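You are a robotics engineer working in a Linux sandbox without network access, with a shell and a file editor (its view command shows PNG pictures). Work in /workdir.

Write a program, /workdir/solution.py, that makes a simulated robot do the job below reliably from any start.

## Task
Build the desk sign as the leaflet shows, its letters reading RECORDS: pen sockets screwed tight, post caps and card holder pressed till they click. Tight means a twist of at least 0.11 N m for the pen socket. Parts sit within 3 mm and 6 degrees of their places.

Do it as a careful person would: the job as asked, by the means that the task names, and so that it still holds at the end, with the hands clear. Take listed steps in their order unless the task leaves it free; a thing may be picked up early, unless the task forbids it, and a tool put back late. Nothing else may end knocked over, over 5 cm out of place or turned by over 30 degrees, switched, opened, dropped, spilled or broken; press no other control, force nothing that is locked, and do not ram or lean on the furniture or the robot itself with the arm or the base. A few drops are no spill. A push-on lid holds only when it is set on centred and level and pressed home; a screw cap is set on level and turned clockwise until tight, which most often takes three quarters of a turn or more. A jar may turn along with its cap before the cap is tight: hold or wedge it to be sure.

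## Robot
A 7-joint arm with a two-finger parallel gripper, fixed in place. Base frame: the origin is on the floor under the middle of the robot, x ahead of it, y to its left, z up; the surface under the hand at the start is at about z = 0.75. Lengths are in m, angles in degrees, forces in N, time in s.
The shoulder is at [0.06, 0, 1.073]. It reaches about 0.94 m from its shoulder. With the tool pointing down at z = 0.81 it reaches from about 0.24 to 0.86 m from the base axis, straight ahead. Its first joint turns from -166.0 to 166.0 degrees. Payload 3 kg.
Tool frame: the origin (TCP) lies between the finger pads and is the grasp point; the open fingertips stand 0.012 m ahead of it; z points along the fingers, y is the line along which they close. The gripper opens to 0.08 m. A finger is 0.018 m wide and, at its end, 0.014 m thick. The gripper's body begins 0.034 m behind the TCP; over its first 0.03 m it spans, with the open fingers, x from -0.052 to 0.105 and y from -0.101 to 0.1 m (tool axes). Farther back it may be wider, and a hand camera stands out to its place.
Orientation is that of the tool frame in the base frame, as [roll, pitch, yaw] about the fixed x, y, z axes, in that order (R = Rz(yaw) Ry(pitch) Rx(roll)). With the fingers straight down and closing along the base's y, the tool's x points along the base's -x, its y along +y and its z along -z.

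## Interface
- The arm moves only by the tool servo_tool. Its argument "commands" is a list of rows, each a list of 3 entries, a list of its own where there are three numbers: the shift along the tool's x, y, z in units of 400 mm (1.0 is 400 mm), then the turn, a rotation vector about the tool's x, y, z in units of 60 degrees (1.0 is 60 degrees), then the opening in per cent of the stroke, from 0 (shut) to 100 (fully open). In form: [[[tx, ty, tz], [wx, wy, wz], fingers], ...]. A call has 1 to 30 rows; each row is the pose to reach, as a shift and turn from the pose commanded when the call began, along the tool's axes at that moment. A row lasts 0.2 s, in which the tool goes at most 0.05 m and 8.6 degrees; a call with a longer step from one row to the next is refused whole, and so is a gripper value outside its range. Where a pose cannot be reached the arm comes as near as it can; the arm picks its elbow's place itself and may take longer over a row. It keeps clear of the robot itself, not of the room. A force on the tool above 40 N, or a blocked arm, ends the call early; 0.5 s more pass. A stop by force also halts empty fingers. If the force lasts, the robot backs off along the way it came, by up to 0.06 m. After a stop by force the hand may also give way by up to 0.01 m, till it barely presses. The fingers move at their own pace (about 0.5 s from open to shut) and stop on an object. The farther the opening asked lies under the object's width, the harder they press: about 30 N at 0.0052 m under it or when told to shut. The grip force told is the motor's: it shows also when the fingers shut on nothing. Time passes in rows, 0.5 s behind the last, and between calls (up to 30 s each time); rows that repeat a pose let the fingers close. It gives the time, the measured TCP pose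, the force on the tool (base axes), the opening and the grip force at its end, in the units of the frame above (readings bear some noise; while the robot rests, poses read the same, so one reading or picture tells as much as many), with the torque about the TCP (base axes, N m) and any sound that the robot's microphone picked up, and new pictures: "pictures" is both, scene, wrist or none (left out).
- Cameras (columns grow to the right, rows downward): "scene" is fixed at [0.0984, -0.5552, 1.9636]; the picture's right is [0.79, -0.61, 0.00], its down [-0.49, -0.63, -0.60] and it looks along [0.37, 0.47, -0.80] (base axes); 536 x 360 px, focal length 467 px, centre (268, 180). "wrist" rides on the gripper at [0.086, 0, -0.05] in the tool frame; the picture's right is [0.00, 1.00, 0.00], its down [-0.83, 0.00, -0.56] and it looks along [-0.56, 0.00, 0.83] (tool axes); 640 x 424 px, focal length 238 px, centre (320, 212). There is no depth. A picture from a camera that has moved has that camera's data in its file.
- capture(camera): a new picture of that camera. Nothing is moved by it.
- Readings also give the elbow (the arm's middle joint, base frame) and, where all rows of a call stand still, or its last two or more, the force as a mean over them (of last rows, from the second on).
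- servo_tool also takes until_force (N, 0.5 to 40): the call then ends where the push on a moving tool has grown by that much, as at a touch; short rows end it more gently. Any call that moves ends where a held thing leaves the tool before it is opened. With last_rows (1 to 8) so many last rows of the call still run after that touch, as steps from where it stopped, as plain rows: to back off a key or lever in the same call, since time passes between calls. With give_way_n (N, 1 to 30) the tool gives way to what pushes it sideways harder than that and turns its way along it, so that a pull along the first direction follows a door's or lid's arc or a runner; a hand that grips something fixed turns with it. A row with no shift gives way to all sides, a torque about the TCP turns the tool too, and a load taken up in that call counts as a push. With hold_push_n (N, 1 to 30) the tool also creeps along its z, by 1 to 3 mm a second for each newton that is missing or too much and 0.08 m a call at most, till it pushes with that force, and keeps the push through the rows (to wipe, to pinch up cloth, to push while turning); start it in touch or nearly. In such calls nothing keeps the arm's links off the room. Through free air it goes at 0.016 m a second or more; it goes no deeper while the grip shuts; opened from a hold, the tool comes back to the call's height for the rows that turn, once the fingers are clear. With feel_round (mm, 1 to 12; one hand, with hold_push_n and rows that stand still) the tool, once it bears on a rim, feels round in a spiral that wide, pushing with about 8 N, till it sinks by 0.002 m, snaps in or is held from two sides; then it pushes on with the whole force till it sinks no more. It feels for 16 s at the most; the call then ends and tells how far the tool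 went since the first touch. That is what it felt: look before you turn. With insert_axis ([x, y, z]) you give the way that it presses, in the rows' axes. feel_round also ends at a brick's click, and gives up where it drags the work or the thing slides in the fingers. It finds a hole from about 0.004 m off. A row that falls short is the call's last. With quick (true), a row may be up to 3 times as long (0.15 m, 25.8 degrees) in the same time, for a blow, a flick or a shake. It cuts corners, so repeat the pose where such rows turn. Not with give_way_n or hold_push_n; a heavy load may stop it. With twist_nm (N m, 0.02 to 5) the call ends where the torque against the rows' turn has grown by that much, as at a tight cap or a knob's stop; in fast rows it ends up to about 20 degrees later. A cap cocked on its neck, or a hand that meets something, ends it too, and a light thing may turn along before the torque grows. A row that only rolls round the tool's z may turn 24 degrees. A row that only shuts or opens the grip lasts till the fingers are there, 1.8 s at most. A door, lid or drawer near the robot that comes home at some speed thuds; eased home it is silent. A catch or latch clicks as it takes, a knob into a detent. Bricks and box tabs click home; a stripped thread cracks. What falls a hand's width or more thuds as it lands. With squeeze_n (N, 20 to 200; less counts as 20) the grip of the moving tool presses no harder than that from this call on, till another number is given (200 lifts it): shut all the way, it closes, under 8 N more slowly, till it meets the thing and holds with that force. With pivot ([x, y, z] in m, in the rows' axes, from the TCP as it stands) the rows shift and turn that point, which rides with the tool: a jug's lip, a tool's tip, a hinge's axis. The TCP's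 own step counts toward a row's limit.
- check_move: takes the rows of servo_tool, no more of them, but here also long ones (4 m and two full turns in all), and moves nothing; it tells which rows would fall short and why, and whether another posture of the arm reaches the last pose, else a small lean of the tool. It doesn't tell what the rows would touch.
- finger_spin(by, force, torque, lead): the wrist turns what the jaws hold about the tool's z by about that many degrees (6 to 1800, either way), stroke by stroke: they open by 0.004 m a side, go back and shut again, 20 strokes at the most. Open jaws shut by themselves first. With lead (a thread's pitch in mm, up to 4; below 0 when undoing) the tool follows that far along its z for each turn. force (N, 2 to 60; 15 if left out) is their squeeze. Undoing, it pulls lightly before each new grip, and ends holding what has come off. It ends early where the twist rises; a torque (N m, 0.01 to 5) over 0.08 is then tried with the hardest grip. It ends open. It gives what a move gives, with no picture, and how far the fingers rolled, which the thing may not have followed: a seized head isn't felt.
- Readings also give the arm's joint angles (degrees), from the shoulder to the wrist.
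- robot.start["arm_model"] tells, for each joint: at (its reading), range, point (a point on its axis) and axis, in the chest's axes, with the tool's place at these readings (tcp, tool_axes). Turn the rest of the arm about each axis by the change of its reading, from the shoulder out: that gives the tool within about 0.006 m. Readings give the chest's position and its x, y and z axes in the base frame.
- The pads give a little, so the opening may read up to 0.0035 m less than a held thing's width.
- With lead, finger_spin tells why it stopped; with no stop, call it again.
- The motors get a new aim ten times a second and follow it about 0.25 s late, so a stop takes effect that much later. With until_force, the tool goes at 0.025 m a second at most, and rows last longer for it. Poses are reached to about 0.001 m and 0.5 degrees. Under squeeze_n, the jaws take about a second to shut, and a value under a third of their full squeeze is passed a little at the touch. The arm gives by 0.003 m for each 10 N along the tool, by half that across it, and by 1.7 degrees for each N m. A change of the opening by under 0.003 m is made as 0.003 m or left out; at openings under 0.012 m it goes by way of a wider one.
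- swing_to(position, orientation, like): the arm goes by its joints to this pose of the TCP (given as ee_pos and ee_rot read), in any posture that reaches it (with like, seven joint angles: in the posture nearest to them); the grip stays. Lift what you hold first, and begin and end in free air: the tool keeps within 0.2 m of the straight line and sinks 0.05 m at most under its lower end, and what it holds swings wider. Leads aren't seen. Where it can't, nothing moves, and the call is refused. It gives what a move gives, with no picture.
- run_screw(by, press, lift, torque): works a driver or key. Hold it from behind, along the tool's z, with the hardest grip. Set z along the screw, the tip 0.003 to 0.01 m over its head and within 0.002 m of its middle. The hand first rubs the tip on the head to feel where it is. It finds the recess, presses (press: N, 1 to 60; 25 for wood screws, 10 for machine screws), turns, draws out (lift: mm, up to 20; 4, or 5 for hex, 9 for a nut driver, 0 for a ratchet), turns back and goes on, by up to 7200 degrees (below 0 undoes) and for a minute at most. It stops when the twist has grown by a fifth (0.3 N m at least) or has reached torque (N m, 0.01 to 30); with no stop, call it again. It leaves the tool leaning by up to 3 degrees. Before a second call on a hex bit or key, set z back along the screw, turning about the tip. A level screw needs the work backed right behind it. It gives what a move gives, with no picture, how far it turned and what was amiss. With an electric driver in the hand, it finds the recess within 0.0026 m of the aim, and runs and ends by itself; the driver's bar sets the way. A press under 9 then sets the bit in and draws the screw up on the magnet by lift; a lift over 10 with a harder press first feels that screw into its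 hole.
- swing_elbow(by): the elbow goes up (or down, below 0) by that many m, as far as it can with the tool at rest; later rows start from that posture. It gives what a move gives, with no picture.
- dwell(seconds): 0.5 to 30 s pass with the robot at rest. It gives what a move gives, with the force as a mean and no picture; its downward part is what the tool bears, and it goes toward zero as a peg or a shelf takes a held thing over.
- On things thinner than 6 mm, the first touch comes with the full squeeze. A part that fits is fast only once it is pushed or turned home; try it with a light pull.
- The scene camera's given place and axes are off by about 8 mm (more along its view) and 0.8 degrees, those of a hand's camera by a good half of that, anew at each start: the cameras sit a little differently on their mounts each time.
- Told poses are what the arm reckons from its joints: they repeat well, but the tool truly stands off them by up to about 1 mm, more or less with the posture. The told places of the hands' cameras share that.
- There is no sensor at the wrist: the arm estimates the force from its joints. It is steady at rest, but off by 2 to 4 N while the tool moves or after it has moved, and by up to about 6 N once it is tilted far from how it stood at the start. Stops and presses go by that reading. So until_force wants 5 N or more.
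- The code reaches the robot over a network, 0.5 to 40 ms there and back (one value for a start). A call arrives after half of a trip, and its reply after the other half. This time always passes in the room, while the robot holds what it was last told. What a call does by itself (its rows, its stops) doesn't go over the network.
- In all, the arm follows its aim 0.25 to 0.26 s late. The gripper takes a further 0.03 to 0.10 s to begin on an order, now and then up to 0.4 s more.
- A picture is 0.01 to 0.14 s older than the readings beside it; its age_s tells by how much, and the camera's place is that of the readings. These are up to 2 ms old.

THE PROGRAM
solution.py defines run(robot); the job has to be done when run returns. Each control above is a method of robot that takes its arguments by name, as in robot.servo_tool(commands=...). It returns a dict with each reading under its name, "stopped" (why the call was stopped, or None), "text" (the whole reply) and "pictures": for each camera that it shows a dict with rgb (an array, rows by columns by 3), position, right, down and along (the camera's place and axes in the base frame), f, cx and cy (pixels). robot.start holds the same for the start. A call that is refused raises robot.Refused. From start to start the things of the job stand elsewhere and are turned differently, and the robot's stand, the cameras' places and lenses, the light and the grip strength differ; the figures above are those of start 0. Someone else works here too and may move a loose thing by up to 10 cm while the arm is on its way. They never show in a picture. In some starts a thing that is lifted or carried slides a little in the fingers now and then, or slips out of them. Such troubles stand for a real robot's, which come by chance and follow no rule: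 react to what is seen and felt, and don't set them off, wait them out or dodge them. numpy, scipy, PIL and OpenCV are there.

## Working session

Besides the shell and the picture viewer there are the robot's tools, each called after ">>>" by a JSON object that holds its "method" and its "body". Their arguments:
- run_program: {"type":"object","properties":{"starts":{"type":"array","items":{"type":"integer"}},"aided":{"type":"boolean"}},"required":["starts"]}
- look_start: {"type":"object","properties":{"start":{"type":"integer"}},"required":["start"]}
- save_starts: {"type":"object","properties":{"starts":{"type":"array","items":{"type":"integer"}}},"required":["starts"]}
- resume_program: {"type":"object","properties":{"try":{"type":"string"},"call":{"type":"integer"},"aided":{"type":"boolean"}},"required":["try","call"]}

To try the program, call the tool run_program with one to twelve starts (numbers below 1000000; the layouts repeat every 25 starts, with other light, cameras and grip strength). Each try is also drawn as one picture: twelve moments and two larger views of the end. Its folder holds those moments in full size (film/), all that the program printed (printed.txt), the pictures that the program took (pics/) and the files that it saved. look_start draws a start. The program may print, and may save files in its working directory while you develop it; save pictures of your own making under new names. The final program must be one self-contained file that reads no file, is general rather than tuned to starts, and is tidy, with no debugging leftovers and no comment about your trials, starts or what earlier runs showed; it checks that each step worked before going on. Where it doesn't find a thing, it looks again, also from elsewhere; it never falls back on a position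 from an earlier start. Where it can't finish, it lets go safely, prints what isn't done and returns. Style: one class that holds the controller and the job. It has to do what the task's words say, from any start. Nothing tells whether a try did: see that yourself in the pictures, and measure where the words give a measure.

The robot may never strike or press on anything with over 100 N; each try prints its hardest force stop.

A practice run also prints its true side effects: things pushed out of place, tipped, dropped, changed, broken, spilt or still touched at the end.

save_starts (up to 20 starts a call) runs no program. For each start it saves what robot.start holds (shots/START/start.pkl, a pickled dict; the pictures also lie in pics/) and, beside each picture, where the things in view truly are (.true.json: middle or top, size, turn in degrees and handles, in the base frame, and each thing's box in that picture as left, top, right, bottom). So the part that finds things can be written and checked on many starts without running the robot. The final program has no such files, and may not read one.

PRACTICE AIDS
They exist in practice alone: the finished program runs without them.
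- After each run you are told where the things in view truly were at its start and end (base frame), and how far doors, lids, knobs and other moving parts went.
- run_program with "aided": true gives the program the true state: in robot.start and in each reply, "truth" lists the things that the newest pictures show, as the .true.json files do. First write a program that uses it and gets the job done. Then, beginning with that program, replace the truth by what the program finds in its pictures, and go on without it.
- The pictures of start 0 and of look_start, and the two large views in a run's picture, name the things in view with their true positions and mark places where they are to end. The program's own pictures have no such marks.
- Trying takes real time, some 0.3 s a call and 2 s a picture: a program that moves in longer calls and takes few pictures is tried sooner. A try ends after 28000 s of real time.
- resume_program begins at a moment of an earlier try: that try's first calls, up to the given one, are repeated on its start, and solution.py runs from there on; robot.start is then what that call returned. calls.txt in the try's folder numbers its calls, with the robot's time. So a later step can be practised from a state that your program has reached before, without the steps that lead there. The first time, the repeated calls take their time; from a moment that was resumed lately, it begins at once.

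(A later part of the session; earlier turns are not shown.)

```bash
cd /workdir && cat src/g_take.py src/h_motion.py
```

```text
# ---------------------------------------------------------------- grips

PLAY = 6 * MM       # by how much the open fingers are at least wider than a part
REGRIP = 3.0        # what it costs to put a part down and take it anew
ASKEW = 2.0         # what a grip costs more that isn't square to the part
PAD = np.array([(x, 0, z) for x in (-7.2, -3.6, 0, 3.6, 7.2) for z in (-6, -2, 2, 6, 10)]) * MM


def grips(kind):
    """The ways to hold a part: the tool's poses in its frame (by twin and grip), widths and costs."""
    if 'grips' not in kind.cache:
        found = []
        for face in kind.faces:
            halves = (inverse(face.frame) @ kind.twins @ face.frame)[:, 1, 1]
            flips = (0,) if halves.min() < -0.99 else (0, 180)
            for height, back, angle, flip in itertools.product(face.heights, (0, 4, 8, 12), range(0, 360, 15), flips):
                T = at(z=height) @ turn('y', angle) @ turn('z', flip) @ at(z=-back)
                x, _, z = place(T, PAD).T / MM
                touching = (np.abs(x) < face.breadth / 2) & (z > face.low) & (z < face.high)
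                share, T = touching.mean() / min(face.breadth / 14, 1), face.frame @ T
                if share > 0.35:
                    lever = norm(T[:3, 3] - kind.centre) / 0.05
                    cost = face.cost + 3 * max(1 - share, 0) ** 2 + lever ** 2 + back / 100
                    found.append((T, face.width, cost, PAD[touching].mean(0)))
        T, width, cost, touch = map(np.array, zip(*found))
        free = clearance(moved_boxes(T, HAND_BODY), kind.boxes, 5 * MM) >= 5 * MM
        kind.cache['grips'] = Record(T=kind.twins[:, None] @ T[free], width=width[free], cost=cost[free], touch=touch[free])
    return kind.cache['grips']


def tilt_of(tools):
    return np.degrees(np.arccos(np.clip(-tools[..., 2, 2], -1, 1)))


def slant_cost(tools, most_tilt=65, most_lean=0.05):
    """What it costs that the fingers don't point down and don't close level."""
    tilt, lean = tilt_of(tools), np.abs(tools[..., 2, 1])
    return np.where((tilt < most_tilt) & (lean < lean.min() + most_lean), (tilt / 45) ** 2 + 10 * lean ** 2, np.inf)


def way_out(tools):
    """The direction, as near to up as may be, in which the open fingers slide off a part."""
    return unit(UP - tools[..., 2:3, 1] * tools[..., :3, 1])


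def tightness(tools, opening, world, wanted=4 * MM, least=0.5 * MM):
    """What each pose of the hand costs for want of room; where it would touch, there is no end to it."""
    cost, roomy = np.full(len(tools), np.inf), wanted + 11 * MM
    fingers = clearance(moved_boxes(tools, finger_boxes(opening)), world, wanted)
    free = np.flatnonzero(fingers > least)
    body = clearance(moved_boxes(tools[free], HAND_BODY), world, roomy)
    leaning = np.abs(tools[free, 2, 1]) > 0.05
    for back in (0.015, 0.03, 0.05):
        higher = tools[free[leaning]]
        higher[:, :3, 3] += back * way_out(higher)
        body[leaning] = np.minimum(body[leaning], clearance(moved_boxes(higher, HAND_BODY), world, roomy))
    cost[free] = np.where(body > least + MM, 4 * (1 - fingers[free] / wanted) ** 2 + 4 * (1 - body / roomy) ** 2, np.inf)
    return cost


def steady_sides(kind):
    """The poses in which a part rests safely on a flat top, and the cost of each grip there."""
    if 'sides' not in kind.cache:
        kind.cache['sides'] = []
        for T in (set_down(kind, side, np.zeros(3)) for side in SIDES):
            size = np.ptp(corners(moved_boxes(T, kind.boxes)), axis=0)
            if min(size[:2]) > 0.19 * size[2]:
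                tools = T @ grips(kind).T
                cost = slant_cost(tools)
                cost[np.isfinite(cost)] += tightness(tools[np.isfinite(cost)], WIDE / 2, SURROUNDINGS[:1])
                kind.cache['sides'].append(Record(T=T, cost=cost))
    return kind.cache['sides']


def ways_home(kind, seating, direct):
    """For each grip, what it costs from there to the seat and the rest on the way, if one is needed.

    A rest is a side to lay the part on, with the next grip and the cost from there. All are given, too.
    """
    options = grips(kind)
    to_go, then = seating + options.cost, np.full(len(seating), None)
    for last in (False, False, True):
        again = [side.cost + to_go for side in steady_sides(kind)]
        stops = [Record(side=side.T, grip=options.T.reshape(-1, 4, 4)[cost.argmin()], cost=REGRIP + cost.min())
                 for side, cost in zip(steady_sides(kind), again)]
        if last and not direct:
            to_go = np.full(len(seating), np.inf)
        for side, stop in zip(steady_sides(kind), stops):
            total = options.cost + side.cost.min(0) + stop.cost
            then[total < to_go] = stop
            to_go = np.minimum(to_go, total)
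    return to_go, then, stops


def rough_grips(thing, count=15000):
    """Grips that are askew to a loose thing, which turns into them or is caught by its corners.

    Gives the hand's poses, the openings and the costs.
    """
    options, chance = grips(thing.kind), np.random.default_rng(0)
    tools = thing.T @ options.T
    cost = slant_cost(tools, 65, 0.4) + options.cost
    odds = np.exp(-cost.ravel() / 3)
    twin, grip = np.unravel_index(chance.choice(odds.size, count, p=odds / odds.sum()), cost.shape)
    tools = tools[twin, grip]
    pivot = tools[:, :3, 3] + np.einsum('nij,nj->ni', tools[:, :3, :3], options.touch[grip])
    most = np.maximum(45 - 2.2 * norm((pivot - middle(thing))[:, :2]) / MM, 5)
    skew, tilt, lean, sink = chance.uniform(-1, 1, (4, count, 1))
    skew = np.radians(skew * most[:, None])
    R = (Rotation.from_rotvec(skew * UP) * Rotation.from_rotvec(0.13 * tilt * tools[:, :3, 1] + 0.1 * lean * tools[:, :3, 0]))
    tools[:, :3, 3] = pivot + R.apply(tools[:, :3, 3] - pivot + 2 * MM * sink * tools[:, :3, 2])
    tools[:, :3, :3] = R.as_matrix() @ tools[:, :3, :3]
    skew, foot = np.abs(skew[:, 0]), (22 + 25 * np.sin(np.radians(tilt_of(tools)))) * MM
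    whole = 2 * np.abs(np.einsum('nkj,nj->nk', corners(boxes_of(thing)) - tools[:, None, :3, 3], tools[:, :3, 1])).max(1)
    opening = np.minimum(whole, (options.width[grip] + foot * np.sin(skew)) / np.cos(skew)) + PLAY
    some = opening < WIDE
    return tools[some], opening[some], (cost[twin, grip] + (skew / 0.5) ** 2)[some]


def squared_up(thing):
    """A thing's pose; if it is round and lies, rolled so that two of its faces to grip stand upright."""
    if not thing.kind.round or abs(thing.T[2, 2]) > 0.97:
        return thing.T
    return thing.T @ turn('z', wrap(24 * heading(thing.T[2, :2])) / 24)


# ---------------------------------------------------------------- the leaflet's steps

def make_seat(kind, T, depth, how='insert', hosts=(), label=' ', most_tilt=32):
    """A part's pose on the plinth, how deep it goes in (mm), and the seats of the parts that take it."""
    return Record(kind=kind, T=T, depth=depth * MM, how=how, hosts=hosts, label=label, most_tilt=most_tilt)


SOCKET_SEATS = [make_seat(SOCKET, at(*stud, PLINTH_TOP), 9, 'screw', most_tilt=1) for stud in STUDS]
POST_SEATS = [make_seat(POST, at(*hole, 8, yaw), 16) for hole, yaw in zip(POST_HOLES, (0, 180))]
CARD_SEAT = make_seat(HOLDER, at(*HOLDER_SEAT, 16), 8, 'press')
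SEATS = [
    *SOCKET_SEATS, *POST_SEATS, make_seat(PLATE, at(0, 58, 24), 72, hosts=POST_SEATS),
    *(make_seat(CAP, at(*hole, 88), 8, 'press', [post]) for hole, post in zip(POST_HOLES, POST_SEATS)),
    CARD_SEAT, make_seat(INKPOT, at(*INKPOT_SEAT, 16), 8), make_seat(POT, at(*POT_SEAT, 16), 8),
    make_seat(PACK, at(*HOLDER_SEAT, 28), 22, hosts=[CARD_SEAT]),
    *(make_seat(LETTER, at(*slot, 14), 10, label=letter) for slot, letter in zip(SLOTS, WORD)),
    *(make_seat(pen, at(*stud, 40), 32, hosts=[socket], most_tilt=95)
      for pen, stud, socket in zip((RED_PEN, BLUE_PEN), STUDS, SOCKET_SEATS))]

# ---------------------------------------------------------------- the controller and the job

TOUR = [((0, -170), (0, -230)), ((-230, -130), (-200, -230)), ((-380, -90), (-400, -200)), ((-380, 80), (-410, 0)),
        ((-380, 170), (-390, 180)), ((-280, 170), (-280, 170)), ((-260, 50), (-230, -10)), ((260, 50), (230, -10)),
        ((280, 190), (270, 180)), ((380, 190), (380, 190)), ((380, 60), (410, 0)), ((380, -90), (400, -190)),
        ((230, -110), (200, -200))]     # seen from the plinth (mm): where the camera looks, and from where


class Trouble(Exception):
    """A step did not go as it should."""


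class SignBuilder:
    def __init__(self, robot):
        self.robot = robot
        self.arm = arm_model(robot.start)
        self.opening = WIDE                 # what the fingers were last told
        self.mount = np.eye(4)              # the camera's true pose, from its told one
        self.site = None                    # where the plinth stood at first
        self.plinth, self.trays = None, []
        self.fixtures = []                  # plinth, trays and leaflet
        self.things = []                    # the parts, as far as they are found
        self.held = None
        self.seated = {}                    # by seat, the parts that are home
        self.lost = []                      # the parts that weren't where they seemed to be
        self.last = None
        self.haze = 160                     # things that aren't known may stand this high (mm)
        self.gains = np.ones(3)             # what makes the camera's colours true
        self.note(robot.start)

    # ------------------------------------------------------------ moving

    def note(self, reply):
        self.reply, self.gap = reply, reply['finger_gap']
        self.joints = np.array(reply['joint angles'])
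        self.tool = pose(reply['ee_pos'], Rotation.from_euler('xyz', reply['ee_rot'], degrees=True).as_matrix())
        if self.held:
            self.held.T = self.tool @ self.held.in_hand

    def send(self, poses, **options):
        """One call that takes the hand through the poses; gives why it stopped early, if so."""
        steps = inverse(self.tool) @ np.array(poses)
        turns = Rotation.from_matrix(steps[:, :3, :3]).as_rotvec(degrees=True)
        rows = [[(step[:3, 3] / 0.4).tolist(), (angle / 60).tolist(), float(100 * self.opening / WIDE)]
                for step, angle in zip(steps, turns)]
        self.note(self.robot.servo_tool(commands=rows, **options))
        if self.held and self.gap < self.held.width - 4.5 * MM:
            raise Trouble(f'the {self.held.kind.name} slipped out')
        return self.reply['stopped']

    def settle(self, goal, within, tries=2):
        """Takes up what the hand is off its goal."""
        for _ in range(tries):
            if norm((goal - self.tool)[:3, 3]) > within or norm(turn_between(self.tool, goal)) > within / (2 * MM):
                self.send([*waypoints(self.tool, goal), goal])

    def follow_path(self, path):
        for k in range(0, len(path), 22):
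            some = path[k:k + 22]
            if self.send([*some, some[-1]]):
                raise Trouble(f"the arm was {self.reply['stopped']}")
            if norm((some[-1] - self.tool)[:3, 3]) > 15 * MM:
                raise Trouble('the arm fell short')

    def creep(self, goal, force=7, stride=1.5 * MM, **options):
        """Goes slowly to the goal; tells whether it met something on the way."""
        path = waypoints(self.tool, goal, stride=stride, swing=1.0)
        return any(self.send(path[k:k + 30], until_force=force, **options) for k in range(0, len(path), 30))

    def rise(self, by, stride=0.02):
        self.follow_path(waypoints(self.tool, shifted(self.tool, by * UP), stride=stride))

    def blockers(self, *left_out):
        """The boxes of everything that stands on the desk or is in the hand."""
        things = [thing for thing in self.fixtures + self.things if thing not in left_out]
        return np.vstack([moved_boxes(self.site, SURROUNDINGS[1:]), boxes_of(*things)])

    def world(self, *left_out):
        """The boxes that the hand has to keep clear of."""
        return np.vstack([moved_boxes(self.site, SURROUNDINGS[:1]), self.blockers(self.held, *left_out)])

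    def route(self, goal):
        """The lowest way up, across and down to the goal that is clear and within the joints' range."""
        world, movers = self.world(), [HAND_BODY, finger_boxes(max(self.gap, self.opening))]
        if self.held:
            movers.append(moved_boxes(self.held.in_hand, self.held.kind.boxes))
        movers = np.vstack(movers)
        if norm((goal - self.tool)[:2, 3]) > 0.12:
            world = np.vstack([world, block(3000, 3000, 0, self.haze, self.site)])
        lowest = max(goal[2, 3], self.tool[2, 3])
        for height in lowest + np.array([0, 1, 2, 3, 4, 5, 6, 8, 10, 13, 16, 20]) * 0.015:
            a, b = (shifted(T, (height - T[2, 3]) * UP) for T in (self.tool, goal))
            upright = [hand(T[:3, 3], yaw_and_lean(T)[0]) for T in (a, b)]
            for long_way, stops in itertools.product((False, True), ([a, b], [a, *upright, b])):
                across = np.vstack([waypoints(p, q, long_way and 2 * k + 2 == len(stops), 0.015)
                                    for k, (p, q) in enumerate(zip(stops, stops[1:]))])
                if clearance(moved_boxes(across, movers), world, 8 * MM).min() < 8 * MM:
                    continue
                legs = [waypoints(p, q, long_way and 2 * k == len(stops))
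                        for k, (p, q) in enumerate(zip([self.tool, *stops], [*stops, goal]))
                        if not np.allclose(p, q, atol=1e-4)]
                path = np.vstack(legs or [goal[None]])
                trail, miss = follow(self.arm, [self.joints], path[:, None])
                room = joint_room(self.arm, np.vstack([self.joints, trail[:, 0]]))
                if (miss < 0.003 and room.min() >= min(2, room[0] - 0.5)
                        and arm_clearance(self.arm, trail[:, 0], self.world()).min() > 0):
                    return path
        return None

    def raise_elbow(self):
        """Brings the elbow back up where it has drifted aside."""
        upright = postures(self.arm, [self.tool])[0]
        sunk = forward(self.arm, upright)[2][0, 3, 2] - forward(self.arm, self.joints[None])[2][0, 3, 2]
        if sunk > 0.015:
            self.note(self.robot.swing_elbow(by=float(sunk)))

    def travel(self, goal, within=2 * MM):
        path = self.route(goal)
        if path is None:
            home = self.site @ hand((0, -0.2, 0.25), 90)
            detour = self.route(home)
            if detour is not None:
                self.follow_path(detour)
            self.raise_elbow()
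            path = self.route(goal)
        if path is None:
            raise Trouble('the arm has no clear way there')
        top = len(path) - 1 - path[::-1, 2, 3].round(4).argmax()
        far = norm((goal - self.tool)[:2, 3]) > 0.05 or norm(turn_between(self.tool, goal)) > 20
        if far:
            self.follow_path(path[:top + 1])
            self.raise_elbow()
            path = waypoints(self.tool, goal) if top + 1 < len(path) else []
        self.follow_path(path)
        self.settle(goal, within)

    def strains(self, tools, opening, world, others, *room):
        """What each pose of the hand costs: in the world and for the joints, then by each of the others."""
        costs = np.zeros((1 + len(others), len(tools)))
        costs[0], opening = tightness(tools, opening, world, *room), np.broadcast_to(opening, len(tools))
        free = np.flatnonzero(np.isfinite(costs[0]))
        if len(free):
            rough = (tools[free, :3] * [20, 20, 20, 100]).round().reshape(len(free), -1)
            _, some, like = np.unique(rough + 0.0, axis=0, return_index=True, return_inverse=True)
            q, spare = postures(self.arm, tools[free[some]])
            above = follow(self.arm, q, [tools[free[some]] + pose(0.05 * k * UP) - np.eye(4) for k in (1, 2)])[0][-1]
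            spare = np.minimum(spare, joint_room(self.arm, above))
            costs[0, free] += np.where(spare > 4, 2 * np.maximum(1 - spare / 20, 0) ** 2, np.inf)[like.ravel()]
            for cost, boxes in zip(costs, [world, *others]):
                cost[free] += np.where(arm_clearance(self.arm, q, boxes) > 8 * MM, 0, np.inf)[like.ravel()]
            for cost, boxes in zip(costs[1:], others):
                cost[free] += tightness(tools[free], opening[free], boxes, *room)
        return costs

    def strain(self, tools, opening, world, *room):
        return self.strains(tools, opening, world, [], *room)[0]

    # ------------------------------------------------------------ looking

    def snap(self):
        view = make_view(self.robot.capture(camera='wrist')['pictures']['wrist'], self.tool, self.gap)
        view.T, view.gains = view.told @ self.mount, self.gains
        return view

    def look_at(self, point, eye, yaw=None, tilt=-15):
        """A picture of the point from the eye, or from as near to it as the hand gets."""
        inward = unit((self.arm.points[0] - eye) * [1, 1, 0])
        moves = np.array([back * inward + up * UP for back in (0, 0.03, 0.06, 0.1, 0.15)
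                          for up in (0, 0.025, 0.05, 0.08, 0.12)])
        now = yaw_and_lean(self.tool)[0] if yaw is None else yaw
        angles = np.array(list(itertools.product(range(-180, 180, 15), range(-30, 31, 15))))
        tools = np.tile([hand((0, 0, 0), now + a, b) for a, b in angles], (len(moves), 1, 1, 1))
        tools[..., :3, 3] = eye + moves[:, None] - (tools @ CAMERA)[..., :3, 3]
        sight = unit(np.einsum('mi,maij->maj', point - eye - moves, (tools @ CAMERA)[..., :3, :3]))
        cost = (norm(moves)[:, None] / 0.03 + (norm(sight - unit(np.array([0, -0.15, 1]))) / 0.4) ** 4
                + np.abs(angles[:, 0]) / (120 if yaw is None else 30) + np.abs(angles[:, 1] - tilt) / 30)
        world = self.world()
        cost += 5 * np.array([hidden(eye + move, point[None], world, -2 * MM) for move in moves])
        order = np.argsort(cost.ravel())[:1500]
        tools, cost = tools.reshape(-1, 4, 4)[order], cost.ravel()[order]
        world = np.vstack([world, block(3000, 3000, 0, self.haze - 40, self.site)])
        best = (np.inf, None)
        for k in range(0, len(cost), 50):
            if cost[k] < best[0]:
                total = cost[k:k + 50] + self.strain(tools[k:k + 50], WIDE, world, 20 * MM, 10 * MM)
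                best = min(best, (total.min(), k + total.argmin()), key=lambda pair: pair[0])
        if best[1] is None:
            raise Trouble('the hand cannot get a look there')
        self.opening = WIDE
        self.travel(tools[best[1]], 6 * MM)
        return self.snap()

    def look_near(self, frame, point, eye, **how):
        """As look_at, with the places in mm in some frame."""
        return self.look_at(place(frame, np.array(point) * MM), place(frame, np.array(eye) * MM), **how)
```

```bash
cd /workdir && cat src/i_look.py
```

```text
    def find_plinth(self):
        """Finds the plinth, and with it the camera's true place on the hand."""
        picture = self.robot.start['pictures']['scene']
        for eye in ((0, -100, 270), (0, -160, 330), (0, -60, 240)):
            self.site = site = plinth_site(picture)
            self.fixtures = [make_thing(LEAFLET, site @ at(-10, 120))]
            front = heading(site[:3, 1])
            views = [self.look_near(site, (0, 0, 20), eye, yaw=front, tilt=0)]
            turns = [site @ turn('z', angle) for angle in range(-10, 11)]
            T = best_start(PLINTH, turns, views, NO_BOXES, grid(70, 2), 200)[0]
            T, match = fit(PLINTH, T, views, NO_BOXES, FREE[:3] + FLAT[3:])
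            self.site = shifted(T, (DESK - T[2, 3]) * UP)
            if match > 0.5:
                break
            picture = self.robot.capture(camera='scene')['pictures']['scene']
        else:
            raise Trouble('the plinth is not to be seen')
        self.fixtures = [make_thing(LEAFLET, self.site @ at(-10, 140))]
        for eye, yaw, tilt in (((0, -150, 170), 0, 15), ((-90, -50, 200), -70, 0), ((0, -30, 230), 0, -30),
                               ((90, -50, 200), 70, 0), ((20, 20, 220), 150, -15)):
            views.append(self.look_near(self.site, (0, -25, 20), eye, yaw=front + yaw, tilt=tilt))
        self.site, self.mount = fit_mount(PLINTH, self.site, views, self.mount, (12, 10, 8, 6, 4, 3, 2, 2, 2))
        self.plinth = make_thing(PLINTH, self.site)
        self.fixtures.append(self.plinth)

    def tour(self, stops, height):
        """Pictures of the desk from the stops that the hand can get to."""
        views = []
        for point, eye in stops:
            try:
                views.append(self.look_near(self.site, (*point, 0), (*eye, height)))
            except Trouble:
                continue
        return views

    def survey(self):
        """Finds the trays, the leaflet and the parts."""
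        views, found = self.tour(TOUR, 270), []
        for kind, T in ((LETTER_TRAY, at(-325, 15)), (FITTINGS_TRAY, at(325, 15)), (LEAFLET, at(-10, 152))):
            turns = [self.site @ T @ turn('z', angle) for angle in np.arange(-15, 15.1, 1.5)]
            T = best_start(kind, turns, views, NO_BOXES, grid(36, 3), 60)[0]
            found.append(make_thing(kind, *fit(kind, T, views, NO_BOXES, FLAT, (5, 4, 3, 2, 2))))
        self.trays, self.fixtures = found[:2], found + [self.plinth]
        wood = np.vstack([place(tray.T, grid(100, 20, (TRAY_TOP,))) for tray in self.trays])
        colours = [sample(view.rgb, project(view, wood)[None])[0][in_sight(view, wood, NO_BOXES)] for view in views]
        self.gains[:] = WOOD / np.median(np.vstack(colours), 0)
        self.search(views, PARTS)
        self.haze = 70

    def missing(self, kind):
        return kind.count - sum(thing.kind is kind for thing in self.things)

    def adopt(self, guesses, least, views):
        """Takes the best of the guesses for true, as far as such parts are missing."""
        for thing in sorted(guesses, key=lambda guess: -guess.score):
            doubts = sum(other.kind is thing.kind and overlap(thing, other) for other in self.lost) - 1
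            if (thing.score > least + 0.15 * max(doubts, 0) and self.missing(thing.kind)
                    and not any(overlap(thing, other) for other in self.things)):
                blockers = self.blockers()
                self.things.append(thing)
                for view in views:
                    read(thing, view, blockers)

    def level(self, points, grow=0.0):
        """The height of the desk, tray or plinth at the points."""
        z = np.full(points.shape[:-1], self.site[2, 3])
        for top in self.fixtures:
            if top.kind is not LEAFLET:
                half = top.kind.boxes[0, 3, :3]
                over = (np.abs(place(inverse(top.T), points)[..., :2]) < half[:2] + grow).all(-1)
                z = np.where(over, np.maximum(z, top.T[2, 3] + 2 * half[2]), z)
        return z

    def at_rest(self, thing):
        """Whether a thing could lie so: not sunk into what bears it, and not in the air."""
        boxes = boxes_of(thing)[None]
        return (middle(thing)[2] > self.level(middle(thing)) + 1 * MM and clearance(boxes, self.world(), 5 * MM)[0] < 5 * MM
                and clearance(boxes, moved_boxes(self.site, SURROUNDINGS[1:]), 0)[0] > -8 * MM)

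    def search(self, views, kinds):
        """Finds the parts of these kinds that are missing and that the views show."""
        blockers = self.blockers()
        berths = [(kind, self.trays[tray].T @ T) for tray, kind, T in BERTHS if kind in kinds and self.missing(kind)]
        self.adopt([refined(kind, T, best_views(views, kind, T, blockers, 5), blockers) for kind, T in berths], 0.3, views)
        x, y = np.meshgrid(np.arange(-600, 560, 4), np.arange(-400, 360, 4))
        points = place(self.site, np.dstack([x, y, 0 * x]) * MM)
        points[..., 2] = self.level(points) + 7 * MM
        blockers, guesses = self.blockers(), []
        for kind in filter(self.missing, kinds):
            for spot in colour_spots(kind, points, views, blockers)[0][:self.missing(kind) + 4]:
                levels = sorted({float(self.level(spot, grow)) for grow in (-0.015, 0, 0.015)})
                guesses += filter(self.at_rest, guess_at(kind, spot, levels, views, blockers))
        self.adopt(guesses, 0.45, views)
        for kind in filter(self.missing, kinds):
            free = [g for g in guesses if g.kind is kind and not any(overlap(g, o) for o in self.things)]
            for guess in sorted(free, key=lambda g: -g.score)[:2]:
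                self.adopt(filter(self.at_rest, guess_leaning(kind, middle(guess), views, self.blockers())), 0.45, views)

    def look_round(self, point, radius, height, count):
        """Pictures of a point from several sides."""
        x, y, _ = place(inverse(self.site), point) / MM
        turns = np.radians(-90 + 360 * np.arange(count) / count)
        return self.tour([((x, y), (x + radius * np.cos(a), y + radius * np.sin(a))) for a in turns], height)

    def seek(self, kind):
        """Looks for missing parts: where one was last, then all over the desk."""
        places = [middle(thing) for thing in self.lost if thing.kind is kind]
        for wide in (False, True) if places else (True,):
            if self.missing(kind):
                views = self.tour(TOUR[::-1], 230) if wide else self.look_round(places[-1], 80, 220, 3)
                for top in (self.plinth, *self.trays):
                    self.follow_up(top, views)
                self.search(views, PARTS if wide else [kind])

    def forget(self, thing):
        self.things.remove(thing)
        self.lost.append(thing)

    def follow_up(self, top, views):
        """Fits the plinth or a tray, with all that stands on it, to new pictures."""
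        half = top.kind.boxes[0, 3, :2]
        group = [top] + [thing for thing in self.things if thing is not self.held
                         and (np.abs(place(inverse(top.T), middle(thing))[:2]) < half).all()]
        own = [inverse(top.T) @ thing.T for thing in group]
        shape = make_shape([moved_edges(T, thing.kind.edges) for T, thing in zip(own, group)],
                           [moved_boxes(T, thing.kind.boxes) for T, thing in zip(own, group)], True)
        blockers = self.blockers(*group)
        views = [view for view in views if edges_in_view(shape, top.T, view, blockers, 200).share > 0.2][:6]
        T, match = fit(shape, top.T, views, blockers, FLAT, (8, 6, 4, 3, 2, 2))
        if views and match < 0.4:
            turns = [top.T @ turn('z', angle) for angle in np.arange(-15, 15.1, 1.5)]
            start = best_start(shape, turns, views[:2], blockers, grid(105, 3), 100)[0]
            T, match = fit(shape, start, views, blockers, FLAT, (8, 6, 4, 3, 2, 2))
        if match > 0.4:
            for thing, U in zip(group, own):
                thing.T = T @ U
        return match

    def refit(self, thing, view, reach=12):
        """Fits a thing that is at rest to one more picture; it is lost if it isn't there."""
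        kind, blockers, turning = thing.kind, self.blockers(thing), (0.01, 0.01, 5)
        if edges_in_view(kind, thing.T, view, blockers).share < 0.25:
            return
        T, thing.score = sighted(kind, thing.T, view, blockers, (1.5, 1.5, 0.6), turning)
        if thing.score < 0.8:
            angles = np.linspace(-reach, reach, 7) * 0.04 / norm(kind.size) if abs(thing.T[2, 2]) < 0.97 or not kind.round else [0]
            turns = [spun(thing.T, middle(thing), UP, angle) for angle in angles]
            start = best_start(kind, turns, [view], blockers, grid(reach, 0.75), 120)[0]
            other, match = sighted(kind, start, view, blockers, (3, 3, 0.6), turning)
            if match > 1.2 * thing.score + 0.05:
                T, thing.score = other, match
        if thing.score < 0.33:
            self.forget(thing)
            raise Trouble(f'the {kind.name} is not where it was')
        thing.T = shifted(T, (thing.T[2, 3] - T[2, 3]) * UP)
        read(thing, view, blockers)

    def inspect(self, thing, sure):
        """Looks at a thing's telling faces, one after the other, till sure() holds."""
        normals = [thing.T[:3, 2], -thing.T[:3, 2]] + [thing.T[:3, 1], -thing.T[:3, 1]] * bool(thing.kind.prints)
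        sights = [unit(normal + 0.9 * UP) for normal in normals if normal[2] > -0.5]
        for sight in sorted(sights, key=lambda sight: norm(middle(thing) + 0.15 * sight - self.tool[:3, 3])):
            if sure():
                break
            try:
                view = self.look_at(middle(thing), middle(thing) + 0.15 * sight)
            except Trouble:
                continue
            self.refit(thing, view)
```

```bash
cd /workdir && cat src/j_job.py; cat dev/hook.py dev/build.py dev/rv.py dev/ed.py
```

```text
    # ------------------------------------------------------------ planning

    def cheapest(self, thing, tools, openings, costs, may_clear):
        """The best of some poses for taking a thing: its number, its cost and the things in its way."""
        near = [other for other in self.things if may_clear and other is not thing and not other.home
                and norm(middle(other) - middle(thing)) < 0.3]
        world, bother = self.world(thing, *near), np.array([np.inf] + [other.kind.bother for other in near])[:, None]
        best, order = Record(cost=np.inf), np.argsort(costs)
        for some in np.split(order, range(1000, len(order), 1000)):
            if costs[some[0]] >= best.cost:
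                break
            strains = self.strains(tools[some], openings[some], world, [boxes_of(other) for other in near])
            total = costs[some] + np.minimum(strains, bother).sum(0)
            k = total.argmin()
            if total[k] < best.cost:
                best = Record(cost=total[k], number=some[k], T=inverse(thing.T) @ tools[some[k]], opening=openings[some[k]],
                              in_the_way=list(itertools.compress(near, strains[1:, k] > bother[1:, 0])))
        return best

    def plan(self, thing, seat, may_clear=True):
        """The grip to take a thing by, with its next rest unless it can go straight to the seat."""
        kind, options = thing.kind, grips(thing.kind)
        seating = 6 * slant_cost(options.T, seat.most_tilt if seat else 95)
        if seat:
            some, openings = np.isfinite(seating), np.broadcast_to(options.width + PLAY, seating.shape)
            seating[some] += self.strain(self.plinth.T @ seat.T @ options.T[some], openings[some], self.world(thing))
        to_go, then, stops = ways_home(kind, seating.min(0), bool(seat))
        thing.T = squared_up(thing)
        tools = thing.T @ options.T
        costs = slant_cost(tools, 65, 0.4) + to_go
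        best = self.cheapest(thing, tools.reshape(-1, 4, 4), np.tile(options.width + PLAY, len(tools)), costs.ravel(), may_clear)
        if np.isfinite(best.cost):
            best.then, best.rough = then[best.number % len(then)], False
        stop = max(stops, key=lambda stop: stop.side[2, :3] @ thing.T[2, :3] - 1e-3 * stop.cost)
        if best.cost > stop.cost + ASKEW + 1 and self.sunk(thing) < 5 * MM:
            tools, openings, costs = rough_grips(thing)
            rough = self.cheapest(thing, tools, openings, costs + stop.cost + ASKEW, may_clear)
            if rough.cost < best.cost:
                best, rough.then, rough.rough = rough, stop, True
        return best

    # ------------------------------------------------------------ taking and putting down

    def set_fingers(self, opening, **options):
        self.opening = min(opening, WIDE)
        self.send([self.tool] * 2, **options)

    def aim(self, thing, grip):
        """The hand's pose for a grip, its fingers level where they nearly are."""
        T = thing.T @ grip.T
        return spun(T, T[:3, 3], unit(np.cross(T[:3, 1], UP)), np.degrees(T[2, 1])) if abs(T[2, 1]) < 0.05 else T

    def take(self, thing, grip, label=None):
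        kind, world = thing.kind, self.world(thing)
        tool = self.aim(thing, grip)
        spare = clearance(moved_boxes(tool[None], finger_boxes(grip.opening)), world[1:], 6 * MM)[0]
        self.opening = min(grip.opening + 2 * max(spare - 2 * MM, 0), WIDE)
        away = way_out(tool)
        above = corners(boxes_of(thing))[:, 2].max() - tool[2, 3] + 28 * MM
        self.travel(shifted(tool, above * away))
        self.refit(thing, self.snap())
        if label and turn_right_way(thing, label)[1]:
            raise Trouble(f'the {kind.name} is the other way round')
        tool = self.aim(thing, grip)
        self.settle(shifted(tool, (above - 10 * MM) * away), 1 * MM, 1)
        if self.creep(tool, 9, 4 * MM) and norm((tool - self.tool)[:3, 3]) > 3 * MM:
            self.rise(above)
            self.forget(thing)
            raise Trouble(f'the fingers met something at the {kind.name}')
        self.refit(thing, self.snap(), 4)
        self.settle(self.aim(thing, grip), 1.2 * MM, 1)
        self.set_fingers(0, squeeze_n=kind.squeeze)
        thing.width = min(face.width for face in kind.faces) if grip.rough else grip.opening - PLAY
        if not thing.width - 4.5 * MM < self.gap < grip.opening - PLAY + 2 * MM:
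            self.forget(thing)
            raise Trouble(f'the fingers did not close on the {kind.name}')
        thing.in_hand, self.held = self.between_fingers(inverse(self.tool) @ thing.T, kind), thing
        self.rise(self.sunk(thing) + 12 * MM, 8 * MM)

    def between_fingers(self, seen, kind):
        """A part's pose in the hand once the pads have squared and centred it."""
        faces = [face for face in kind.faces if abs(face.width - 1.5 * MM - self.gap) < 3.5 * MM]
        if not faces:
            return seen
        frames = seen @ np.vstack([kind.twins @ face.frame for face in faces])
        frame = frames[np.abs(frames[:, 1, 1]).argmax()]
        T = nudged(seen, np.r_[0, 0, 0, np.cross(frame[:3, 1], [0, np.sign(frame[1, 1]), 0])], place(seen, kind.centre))
        return shifted(T, [0, -place(T, kind.centre)[1], 0])

    def sunk(self, thing):
        """How far a thing has to rise to be out of what it stands in."""
        boxes, world = boxes_of(thing), self.world(thing)
        lifts = np.arange(0, 0.07, 0.002)
        gaps = clearance(moved_boxes(np.array([pose(lift * UP) for lift in lifts]), boxes), world, MM)
        return lifts[np.argmax(gaps > 0)]

    def check_hold(self, view):
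        """Fits the held thing's pose in the hand to a picture; it may have slid or turned."""
        thing, axes = self.held, self.tool[:3, :3]
        kind, blockers = thing.kind, self.blockers(thing)
        T, thing.score = sighted(kind, thing.T, view, blockers, (1, 0.3, 1.5), (0.5, 1.5, 0.5), axes)
        if thing.score < 0.8:
            shifts = grid(12, 0.75)[:, [0, 2, 1]] @ axes.T
            turns = [spun(thing.T, self.tool[:3, 3], axes[:, 1], angle) for angle in range(-24, 25, 4)]
            start = best_start(kind, turns, [view], blockers, shifts, 120)[0]
            other, match = sighted(kind, start, view, blockers, (5, 0.3, 5), (0.5, 10, 0.5), axes)
            if match > 1.2 * thing.score + 0.05:
                T, thing.score = other, match
        thing.T, thing.in_hand = T, inverse(self.tool) @ T
        read(thing, view, blockers)

    def let_go(self):
        thing, self.held = self.held, None
        thing.T = self.tool @ thing.in_hand
        self.set_fingers(self.gap + PLAY + 1.5 * MM)
        self.rise(max(corners(boxes_of(thing))[:, 2].max() - self.tool[2, 3], 0) + 30 * MM, 10 * MM)

    def free_spots(self):
        """Points of the bare desk before the trays: first those with room that are in easy reach."""
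        spots = place(self.site, np.array([(x, y, 0) for x in range(-480, 481, 40) for y in (-180, -220, -260)]) * MM)
        room = np.minimum(point_gaps(spots, self.world()[1:]).min(1), 0.09)
        cramped = np.maximum(0.56 - norm(spots[:, :2]), 0)
        return spots[np.argsort(cramped - room + 0.02 * norm(spots - self.tool[:3, 3]))]

    def put_aside(self, rest):
        """Puts the held thing down on free desk, turned so that the next grip can be had."""
        thing, world, opening = self.held, self.world(), self.gap + PLAY
        held = rest.side @ thing.kind.twins @ inverse(thing.in_hand)
        held = held[np.argmin(tilt_of(held) + 500 * np.abs(held[:, 2, 1]))]
        best = (np.inf, None)
        for spot in self.free_spots()[:24:2]:
            stands = pose(spot) @ spins(15)
            tools = stands @ held
            cost = self.strain(tools, opening, world, 4 * MM, -2 * MM)
            cost += np.array([norm(turn_between(self.tool, T)) for T in tools]) / 180
            cost += np.minimum(self.strain(stands @ rest.side @ rest.grip, opening, world), 20)
            best = min(best, (cost.min(), tools[cost.argmin()]), key=lambda pair: pair[0])
            if best[0] < 6:
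                break
        if best[1] is None:
            raise Trouble(f'the {thing.kind.name} cannot be put down so')
        goal = best[1] @ thing.in_hand
        self.travel(shifted(goal, 15 * MM * UP) @ inverse(thing.in_hand))
        self.check_hold(self.snap())
        self.settle(shifted(goal, 4 * MM * UP) @ inverse(thing.in_hand), 0.5 * MM, 1)
        self.creep(shifted(goal, -3 * MM * UP) @ inverse(thing.in_hand), 6, 0.7 * MM)
        level = shifted(goal, (middle(thing) - place(goal, thing.kind.centre)) * [1, 1, 0])
        self.let_go()
        thing.T = level
        self.refit(thing, self.snap())

    # ------------------------------------------------------------ seating

    def seat_seen(self, seat, view):
        """The seat's pose as a picture from close by shows it."""
        self.follow_up(self.plinth, [view])
        T, hosts = self.plinth.T @ seat.T, [self.seated[host] for host in seat.hosts]
        if hosts:
            for host in hosts:
                self.refit(host, view, 4)
            off = [(host.T - self.plinth.T @ place_of.T)[:3, 3] for host, place_of in zip(hosts, seat.hosts)]
            return shifted(T, np.mean(off, 0) * [1, 1, 0])
        near = norm(PLINTH.edges[:, :3] - seat.T[:3, 3]) < 0.08
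        rims = make_shape([PLINTH.edges[near]], [PLINTH.boxes])
        blockers = boxes_of(*self.things)
        blockers[:, 3, :3] += 2.5 * MM
        return fit(rims, self.plinth.T, [view], blockers, (1, 1, 0.01, 0.01, 0.01, 0.01), (5, 4, 3, 2, 2))[0] @ seat.T

    def bring_over(self, seat):
        """Holds the thing just over its seat; gives the thing's pose when it is in."""
        thing = self.held
        tools = self.plinth.T @ seat.T @ thing.kind.twins @ inverse(thing.in_hand)
        cost = self.strain(tools, self.gap + PLAY, self.world(), 4 * MM, -1 * MM)
        cost += np.array([norm(turn_between(self.tool, T)) for T in tools]) / 180
        if not np.isfinite(cost.min()):
            raise Trouble(f'the {thing.kind.name} cannot be seated as it is held')
        twin = thing.kind.twins[cost.argmin()]
        goal = self.plinth.T @ seat.T @ twin
        over = (seat.depth + 14 * MM) * UP
        self.travel(shifted(goal, over) @ inverse(thing.in_hand))
        for _ in range(3):
            view = self.snap()
            self.check_hold(view)
            goal = self.seat_seen(seat, view) @ twin
            if norm((shifted(goal, over) - thing.T)[:3, 3]) < 3 * MM and norm(turn_between(thing.T, goal)) < 3:
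                break
            self.settle(shifted(goal, over) @ inverse(thing.in_hand), 1 * MM)
        return goal

    def insert(self, seat):
        """Sets the held thing into its seat."""
        thing, goal = self.held, self.bring_over(seat)
        tool = goal @ inverse(thing.in_hand)
        self.settle(shifted(tool, (seat.depth + 4 * MM) * UP), 0.4 * MM, 2)
        self.creep(shifted(tool, -2 * MM * UP))
        if self.tool[2, 3] - tool[2, 3] > seat.depth - 3 * MM:
            self.send([self.tool] * 3, hold_push_n=10, feel_round=4, insert_axis=(-self.tool[2, :3]).tolist())
            self.creep(shifted(self.tool, (tool[2, 3] - self.tool[2, 3] - 2 * MM) * UP))
        return self.tool[2, 3] - tool[2, 3]

    def press(self, seat):
        self.insert(seat)
        self.send([self.tool] * 12, hold_push_n=28)

    def screw(self, seat):
        self.insert(seat)
        for _ in range(3):
            self.note(self.robot.finger_spin(by=1080, force=15, torque=0.16, lead=1.25))
            if self.reply['stopped']:
                break
        self.held.in_hand = inverse(self.tool) @ self.plinth.T @ seat.T

    def fit_part(self, seat):
        """Brings one part home, whatever it takes."""
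        kind, label = seat.kind, seat.label
        for _ in range(8):
            try:
                thing = self.choose(kind, seat, label)
                grip = self.plan(thing, seat)
                if not np.isfinite(grip.cost):
                    raise Trouble(f'there is no room to take the {kind.name}')
                if grip.in_the_way:
                    self.clear_away(grip.in_the_way[0])
                    continue
                self.take(thing, grip, label if len(kind.ways) > 1 and (kind.tells or kind.prints) else None)
                if grip.then:
                    self.put_aside(grip.then)
                    continue
                getattr(self, seat.how)(seat)
                self.let_go()
                view = self.snap()
                self.follow_up(self.plinth, [view])
                self.refit(thing, view)
                thing.home, self.seated[seat] = True, thing
                return
            except Trouble as trouble:
                print(trouble)
                self.recover()
        raise Trouble(f'the {kind.name} is not in its place')

    def clear_away(self, thing):
        """Moves a loose thing to where it is in nothing's way."""
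        grip = self.plan(thing, None, False)
        if not np.isfinite(grip.cost):
            raise Trouble(f'there is no room to take the {thing.kind.name}')
        self.take(thing, grip)
        self.put_aside(grip.then)

    def recover(self):
        if self.held:
            thing, self.held = self.held, None
            self.forget(thing)
        self.set_fingers(self.gap + 6 * MM)
        self.rise(0.04)

    def choose(self, kind, seat, label):
        """A loose part of that kind and label, known well enough to be taken."""
        self.seek(kind)
        loose = [thing for thing in self.things if thing.kind is kind and not thing.home]
        if not loose:
            raise Trouble(f'no {kind.name} is to be seen')
        if kind is LETTER:
            return self.choose_letter(loose, label)
        thing = min(loose, key=lambda thing: (thing is not self.last, self.plan(thing, seat).cost))
        if len(kind.ways) > 1 and (kind.tells or kind.prints):
            self.inspect(thing, lambda: turn_right_way(thing)[0] > 0.3)
            turn_right_way(thing)
        self.last = thing
        return thing

    def choose_letter(self, loose, label):
        wanted = WORD[sum(thing.kind is LETTER and thing.home for thing in self.things):]
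        for _ in range(len(loose)):
            worth = np.array([[thing.evidence[:, LETTER.labels.index(c)].max() for c in wanted] for thing in loose])
            rows, columns = linear_sum_assignment(-worth)
            thing = loose[rows[columns.argmin()]]

            def sure():
                best = thing.evidence.max(0)
                return (turn_right_way(thing, label)[0] > 0.6
                        and best[LETTER.labels.index(label)] > max(np.sort(best)[-2] + 0.6, 1.0))
            self.inspect(thing, sure)
            if sure():
                return thing
        raise Trouble(f'no letter reads {label}')

    def build(self):
        for seat in SEATS:
            if seat not in self.seated:
                self.fit_part(seat)

    def run(self):
        self.find_plinth()
        self.survey()
        self.build()


def run(robot):
    SignBuilder(robot).run()
import pickle, time, traceback, functools
LOG, EXTRA, STATE, EXPERIMENT = [], {'trace': [], 'states': {}}, None, None
import io, base64
SHARED = {n: v for n, v in globals().items() if isinstance(v, Record) and n.isupper()}
SHARED.update({'SEAT%d' % k: v for k, v in enumerate(globals().get('SEATS', []))})
class Pick(pickle.Pickler):
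    def persistent_id(s, o):
        if isinstance(o, Record): return next((n for n, v in SHARED.items() if v is o), None)
    def reducer_override(s, o):
        return NotImplemented
class Unpick(pickle.Unpickler):
    def persistent_load(s, n): return SHARED[n]
    def find_class(s, m, n): return Record if n == 'Record' else super().find_class(m, n)
import sys, types
sys.modules.setdefault('rec', types.ModuleType('rec')).Record = Record; Record.__module__ = 'rec'
def freeze(B):
    f = io.BytesIO(); Pick(f).dump({k: v for k, v in vars(B).items() if k not in ('robot', 'reply')}); return f.getvalue()
import builtins
def log(*a): LOG.append(' '.join(map(str, a)))
def print(*a): log('PRINT', *a)
class Spy:
    def __init__(s, robot):
        s.robot, s.start, s.Refused, s.calls, s.pics = robot, robot.start, robot.Refused, [], 0
    def __getattr__(s, name):
        def call(**k):
            r = getattr(s.robot, name)(**k)
            slim = {a: b for a, b in r.items() if a != 'pictures'}
            slim['pictures'] = {c: {a: b for a, b in p.items() if a != 'rgb'} for c, p in (r.get('pictures') or {}).items()}
            s.calls.append((name, k, slim))
            o = ' '.join('%s=%s' % (a[:9], b) for a, b in k.items() if a not in ('commands', 'camera', 'insert_axis', 'squeeze_n'))
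            extra = {a: b for a, b in r.items() if a not in ('time_s', 'ee_pos', 'ee_rot', 'ft_force', 'torque', 'finger_gap', 'finger_force', 'joint angles', 'elbow', 'chest position', 'chest axes', 'text', 'pictures', 'stopped', 'truth') and not a.startswith(('joints allow', 'stopped in', 'mean force'))}
            if name not in ('capture', 'swing_elbow') and (o or extra or r.get('stopped')):
                log('     #%d' % len(s.calls), name[:6], o, 'z %.1f' % (r['ee_pos'][2] * 1000 - 750), 'F', r['ft_force'], 'gap %.1f' % (r['finger_gap'] * 1000), (r.get('stopped') or '').replace('stopped in ', '').replace('the force on the tool changed by as much as was asked', 'touch').split(';')[0], extra or '')
            return r
        return call
def brief(T, P):
    U = inverse(P) @ T; e = Rotation.from_matrix(U[:3, :3]).as_euler('xyz', degrees=True)
    return '(%.1f %.1f %.1f | %.1f %.1f %.1f)' % (*U[:3, 3] / MM, *e)
def delta(A, B, c=np.zeros(3), axes=np.eye(3)):
    return '[%.1f %.1f %.1f | %.1f %.1f %.1f]' % (*(place(B, c) - place(A, c)) @ axes / MM, *turn_between(A, B) @ axes)
class Dev(SignBuilder):
    def keep(s): EXTRA['states'][len(s.robot.calls)] = freeze(s)
    def fit_part(s, *a): s.keep(); log('STEP', s.n(), a[0].kind.name, a[0].label); return super().fit_part(*a)
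    def bring_over(s, *a): s.keep(); log('  OVER', s.n()); r = s.goal = super().bring_over(*a); s.keep(); return r
    def n(s): return '#%d' % len(s.robot.calls)
    def tr(s, name, T): EXTRA['trace'].append((len(s.robot.calls), name, T)); EXTRA.update(mount=s.mount, gains=s.gains, plinth=s.site)
    def survey(s):
        super().survey(); log('SURVEY', s.n(), 'plinth', np.round(s.site[:3, 3], 4), round(heading(s.site[:3, 0]), 2), ' '.join(f'{t.kind.name[-6:]}:{t.score:.2f}' for t in s.things), 'missing', [k.name for k in PARTS if s.missing(k)])
    def refit(s, thing, view, *a):
        T = thing.T
        try: super().refit(thing, view, *a)
        finally: s.tr(thing.kind.name, thing.T); log('   refit', s.n(), thing.kind.name, '%.2f' % thing.score, brief(thing.T, s.site), delta(T, thing.T, thing.kind.centre, s.site[:3, :3]), np.round(np.sort(np.max(thing.evidence, 1))[::-1][:2], 1) if len(thing.evidence) > 1 else '')
    def check_hold(s, view):
        T = s.held.T; super().check_hold(view); s.tr(s.held.kind.name, s.held.T); log('   hold', s.n(), '%.2f' % s.held.score, delta(T, s.held.T, s.held.kind.centre, s.tool[:3, :3]))
    def seat_seen(s, seat, view):
        T = super().seat_seen(seat, view); log('   seat', delta(s.plinth.T @ seat.T, T, axes=s.site[:3, :3])); return T
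    def take(s, thing, grip, label=None):
        log('  TAKE', s.n(), thing.kind.name, label, brief(thing.T, s.site), 'tool', brief(thing.T @ grip.T, s.site), 'open %.0f cost %.1f' % (grip.opening / MM, grip.cost), 'rough' if grip.rough else 'aside' if grip.then else 'home', 'cpu %.0f' % time.process_time())
        super().take(thing, grip, label)
    def insert(s, seat):
        r = super().insert(seat); log('   inserted', s.n(), 'short %.1f' % (r / MM), delta(s.goal, s.held.T, axes=s.tool[:3, :3])); return r
    def follow_up(s, top, views):
        T = top.T; m = super().follow_up(top, views); s.tr('plinth', s.plinth.T); log('   follow', s.n(), 'plinth' if top is s.plinth else 'tray', '%.2f' % m, delta(T, top.T, axes=s.site[:3, :3])); return m
    def seek(s, kind):
        m = s.missing(kind); super().seek(kind)
        if m: log('  SEEK', s.n(), kind.name, m, '->', s.missing(kind))
def run(robot):
    spy = Spy(robot)
    try:
        if STATE:
            B = Dev.__new__(Dev); vars(B).update(Unpick(io.BytesIO(base64.b64decode(STATE))).load()); B.robot = spy
            for k, v in getattr(B, 'defaults', {}).items(): vars(B).setdefault(k, v)
            B.reply = robot.start
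            (EXPERIMENT or Dev.build)(B)
        else: (EXPERIMENT or Dev.run)(Dev(spy))
    except BaseException as e:
        log(traceback.format_exc()[-1500:])
    finally:
        log('calls', len(spy.calls), 'cpu %.0f' % time.process_time())
        builtins.print('\n'.join([l[:150] for l in LOG if l.startswith(('PRINT', 'Traceb', 'calls'))][-8:]))
        open('log.txt', 'w').write('\n'.join(LOG) + '\n')
        if type(robot).__name__ != 'Replay': pickle.dump((robot.start, spy.calls, EXTRA), open('calls.pkl', 'wb'))
"""build.py [hook files...] [state=RUN:CALL]"""
import sys,glob,pickle,base64
s=''.join(open(f).read() for f in sorted(glob.glob('src/*.py')))
for h in sys.argv[1:]:
    if h.startswith('state='):
        run,n=h[6:].split(':'); d=glob.glob(f'runs/{run}*')[0]; X=pickle.load(open(d+'/calls.pkl','rb'))[2]
        s+='\nSTATE = %r\n'%base64.b64encode(X['states'][int(n)]).decode()
    else: s+='\n'+open(h).read()
open('solution.py','w').write(s)
"""rv.py RUN [half=mm] N N ... : the pictures of those calls, cut round the fitted thing, with the fit drawn."""
import sys,pickle,glob,os
for f in sorted(glob.glob('src/[a-g]_*.py')): exec(compile(open(f).read(),f,'exec'))
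from PIL import Image
KIND={k.name:k for k in PARTS}
def rundir(n): 
    g=glob.glob(f'runs/{n}*' if '_' not in n else f'runs/{n}'); return g[0]
def load_run(n):
    d=rundir(n); D=pickle.load(open(d+'/calls.pkl','rb')); start,calls=D[:2]
    files=sorted(glob.glob(d+'/pics/*.png'),key=lambda f:int(os.path.basename(f).split('_')[0])); files=[f for f in files if not os.path.basename(f).startswith('000')]
    it=iter(files)
    for name,k,r in calls:
        for c,p in r['pictures'].items(): p['file']=next(it)
    return start,calls,(D[2] if len(D)>2 else {})
def view_of(calls,n,mount=np.eye(4)):
    p=dict(calls[n-1][2]['pictures']['wrist']); p['rgb']=np.array(Image.open(p['file']).convert('RGB'))
    r=[c[2] for c in calls[:n] if c[0]!='capture'][-1]
    v=make_view(p,pose(r['ee_pos'],Rotation.from_euler('xyz',r['ee_rot'],degrees=True).as_matrix()),r['finger_gap']); v.T=v.told@mount; return v
def crop(v,X,half,size=320,gam=.8):
    c=project(v,np.array(X)); d=norm(np.array(X)-v.T[:3,3]); h=half*MM*v.f/d; s=size/2/h
    M=np.array([[-s,0,size/2+s*c[0]],[0,-s,size/2+s*c[1]]])
    im=cv2.warpAffine(v.rgb,M,(size,size),flags=cv2.INTER_CUBIC).clip(0,255)
    return (255*(im/255)**gam).astype(np.uint8),M
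def dots(im,M,sh,T,v,col=(255,0,255),blockers=NO_BOXES):
    for p in edges_in_view(sh,T,v,blockers).pixels: cv2.circle(im,tuple(np.round(M@[*p,1]).astype(int).tolist()),1 if len(im)>330 else 0,col,-1)
def sheet(ims,cols,out='v/a.png'):
    ims=list(ims)
    while len(ims)%cols: ims.append(np.zeros_like(ims[0]))
    Image.fromarray(np.vstack([np.hstack(ims[k:k+cols]) for k in range(0,len(ims),cols)])).save(out)
if __name__=='__main__':
    start,calls,X=load_run(sys.argv[1]); a=sys.argv[2:]; o=dict(x.split('=') for x in a if '=' in x); ims=[]
    size=int(o.get('size',320))
    for n in [int(x) for x in a if '=' not in x]:
        v=view_of(calls,n,X.get('mount',np.eye(4))); tr=[t for t in X.get('trace',[]) if t[0]==n]
        if o.get('full'): im=np.ascontiguousarray(v.rgb[::-1,::-1]); M=np.array([[-1,0,639],[0,-1,423.]])
        else: im,M=crop(v,place(tr[0][2],KIND[tr[0][1]].centre) if tr and tr[0][1] in KIND else v.tool[:3,3],float(o.get('half',50)),size)
        for _,name,T in tr*int(o.get('dots',1)): dots(im,M,KIND.get(name,PLINTH),T,v,(255,0,255) if name in KIND else (0,255,0))
        cv2.putText(im,str(n),(2,12),0,.45,(0,255,255)); ims.append(im)
    sheet(ims,min(len(ims),int(o.get('cols',2 if o.get('full') else 1280//size))))
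def sub(p,a,b,n=1):
    p=_f(p); s=open(p).read(); assert a in s,(p,a); open(p,'w').write(s.replace(a,b) if n==0 else s.replace(a,b,n))
def cut(p,a,b,new):
    p=_f(p); s=open(p).read(); i=s.index(a); j=s.index(b,i) if b else len(s); open(p,'w').write(s[:i]+new+s[j:])
def _f(p):
    import glob
    return glob.glob(f'/workdir/src/{p}_*.py')[0] if len(p)==1 else '/workdir/'+p
```

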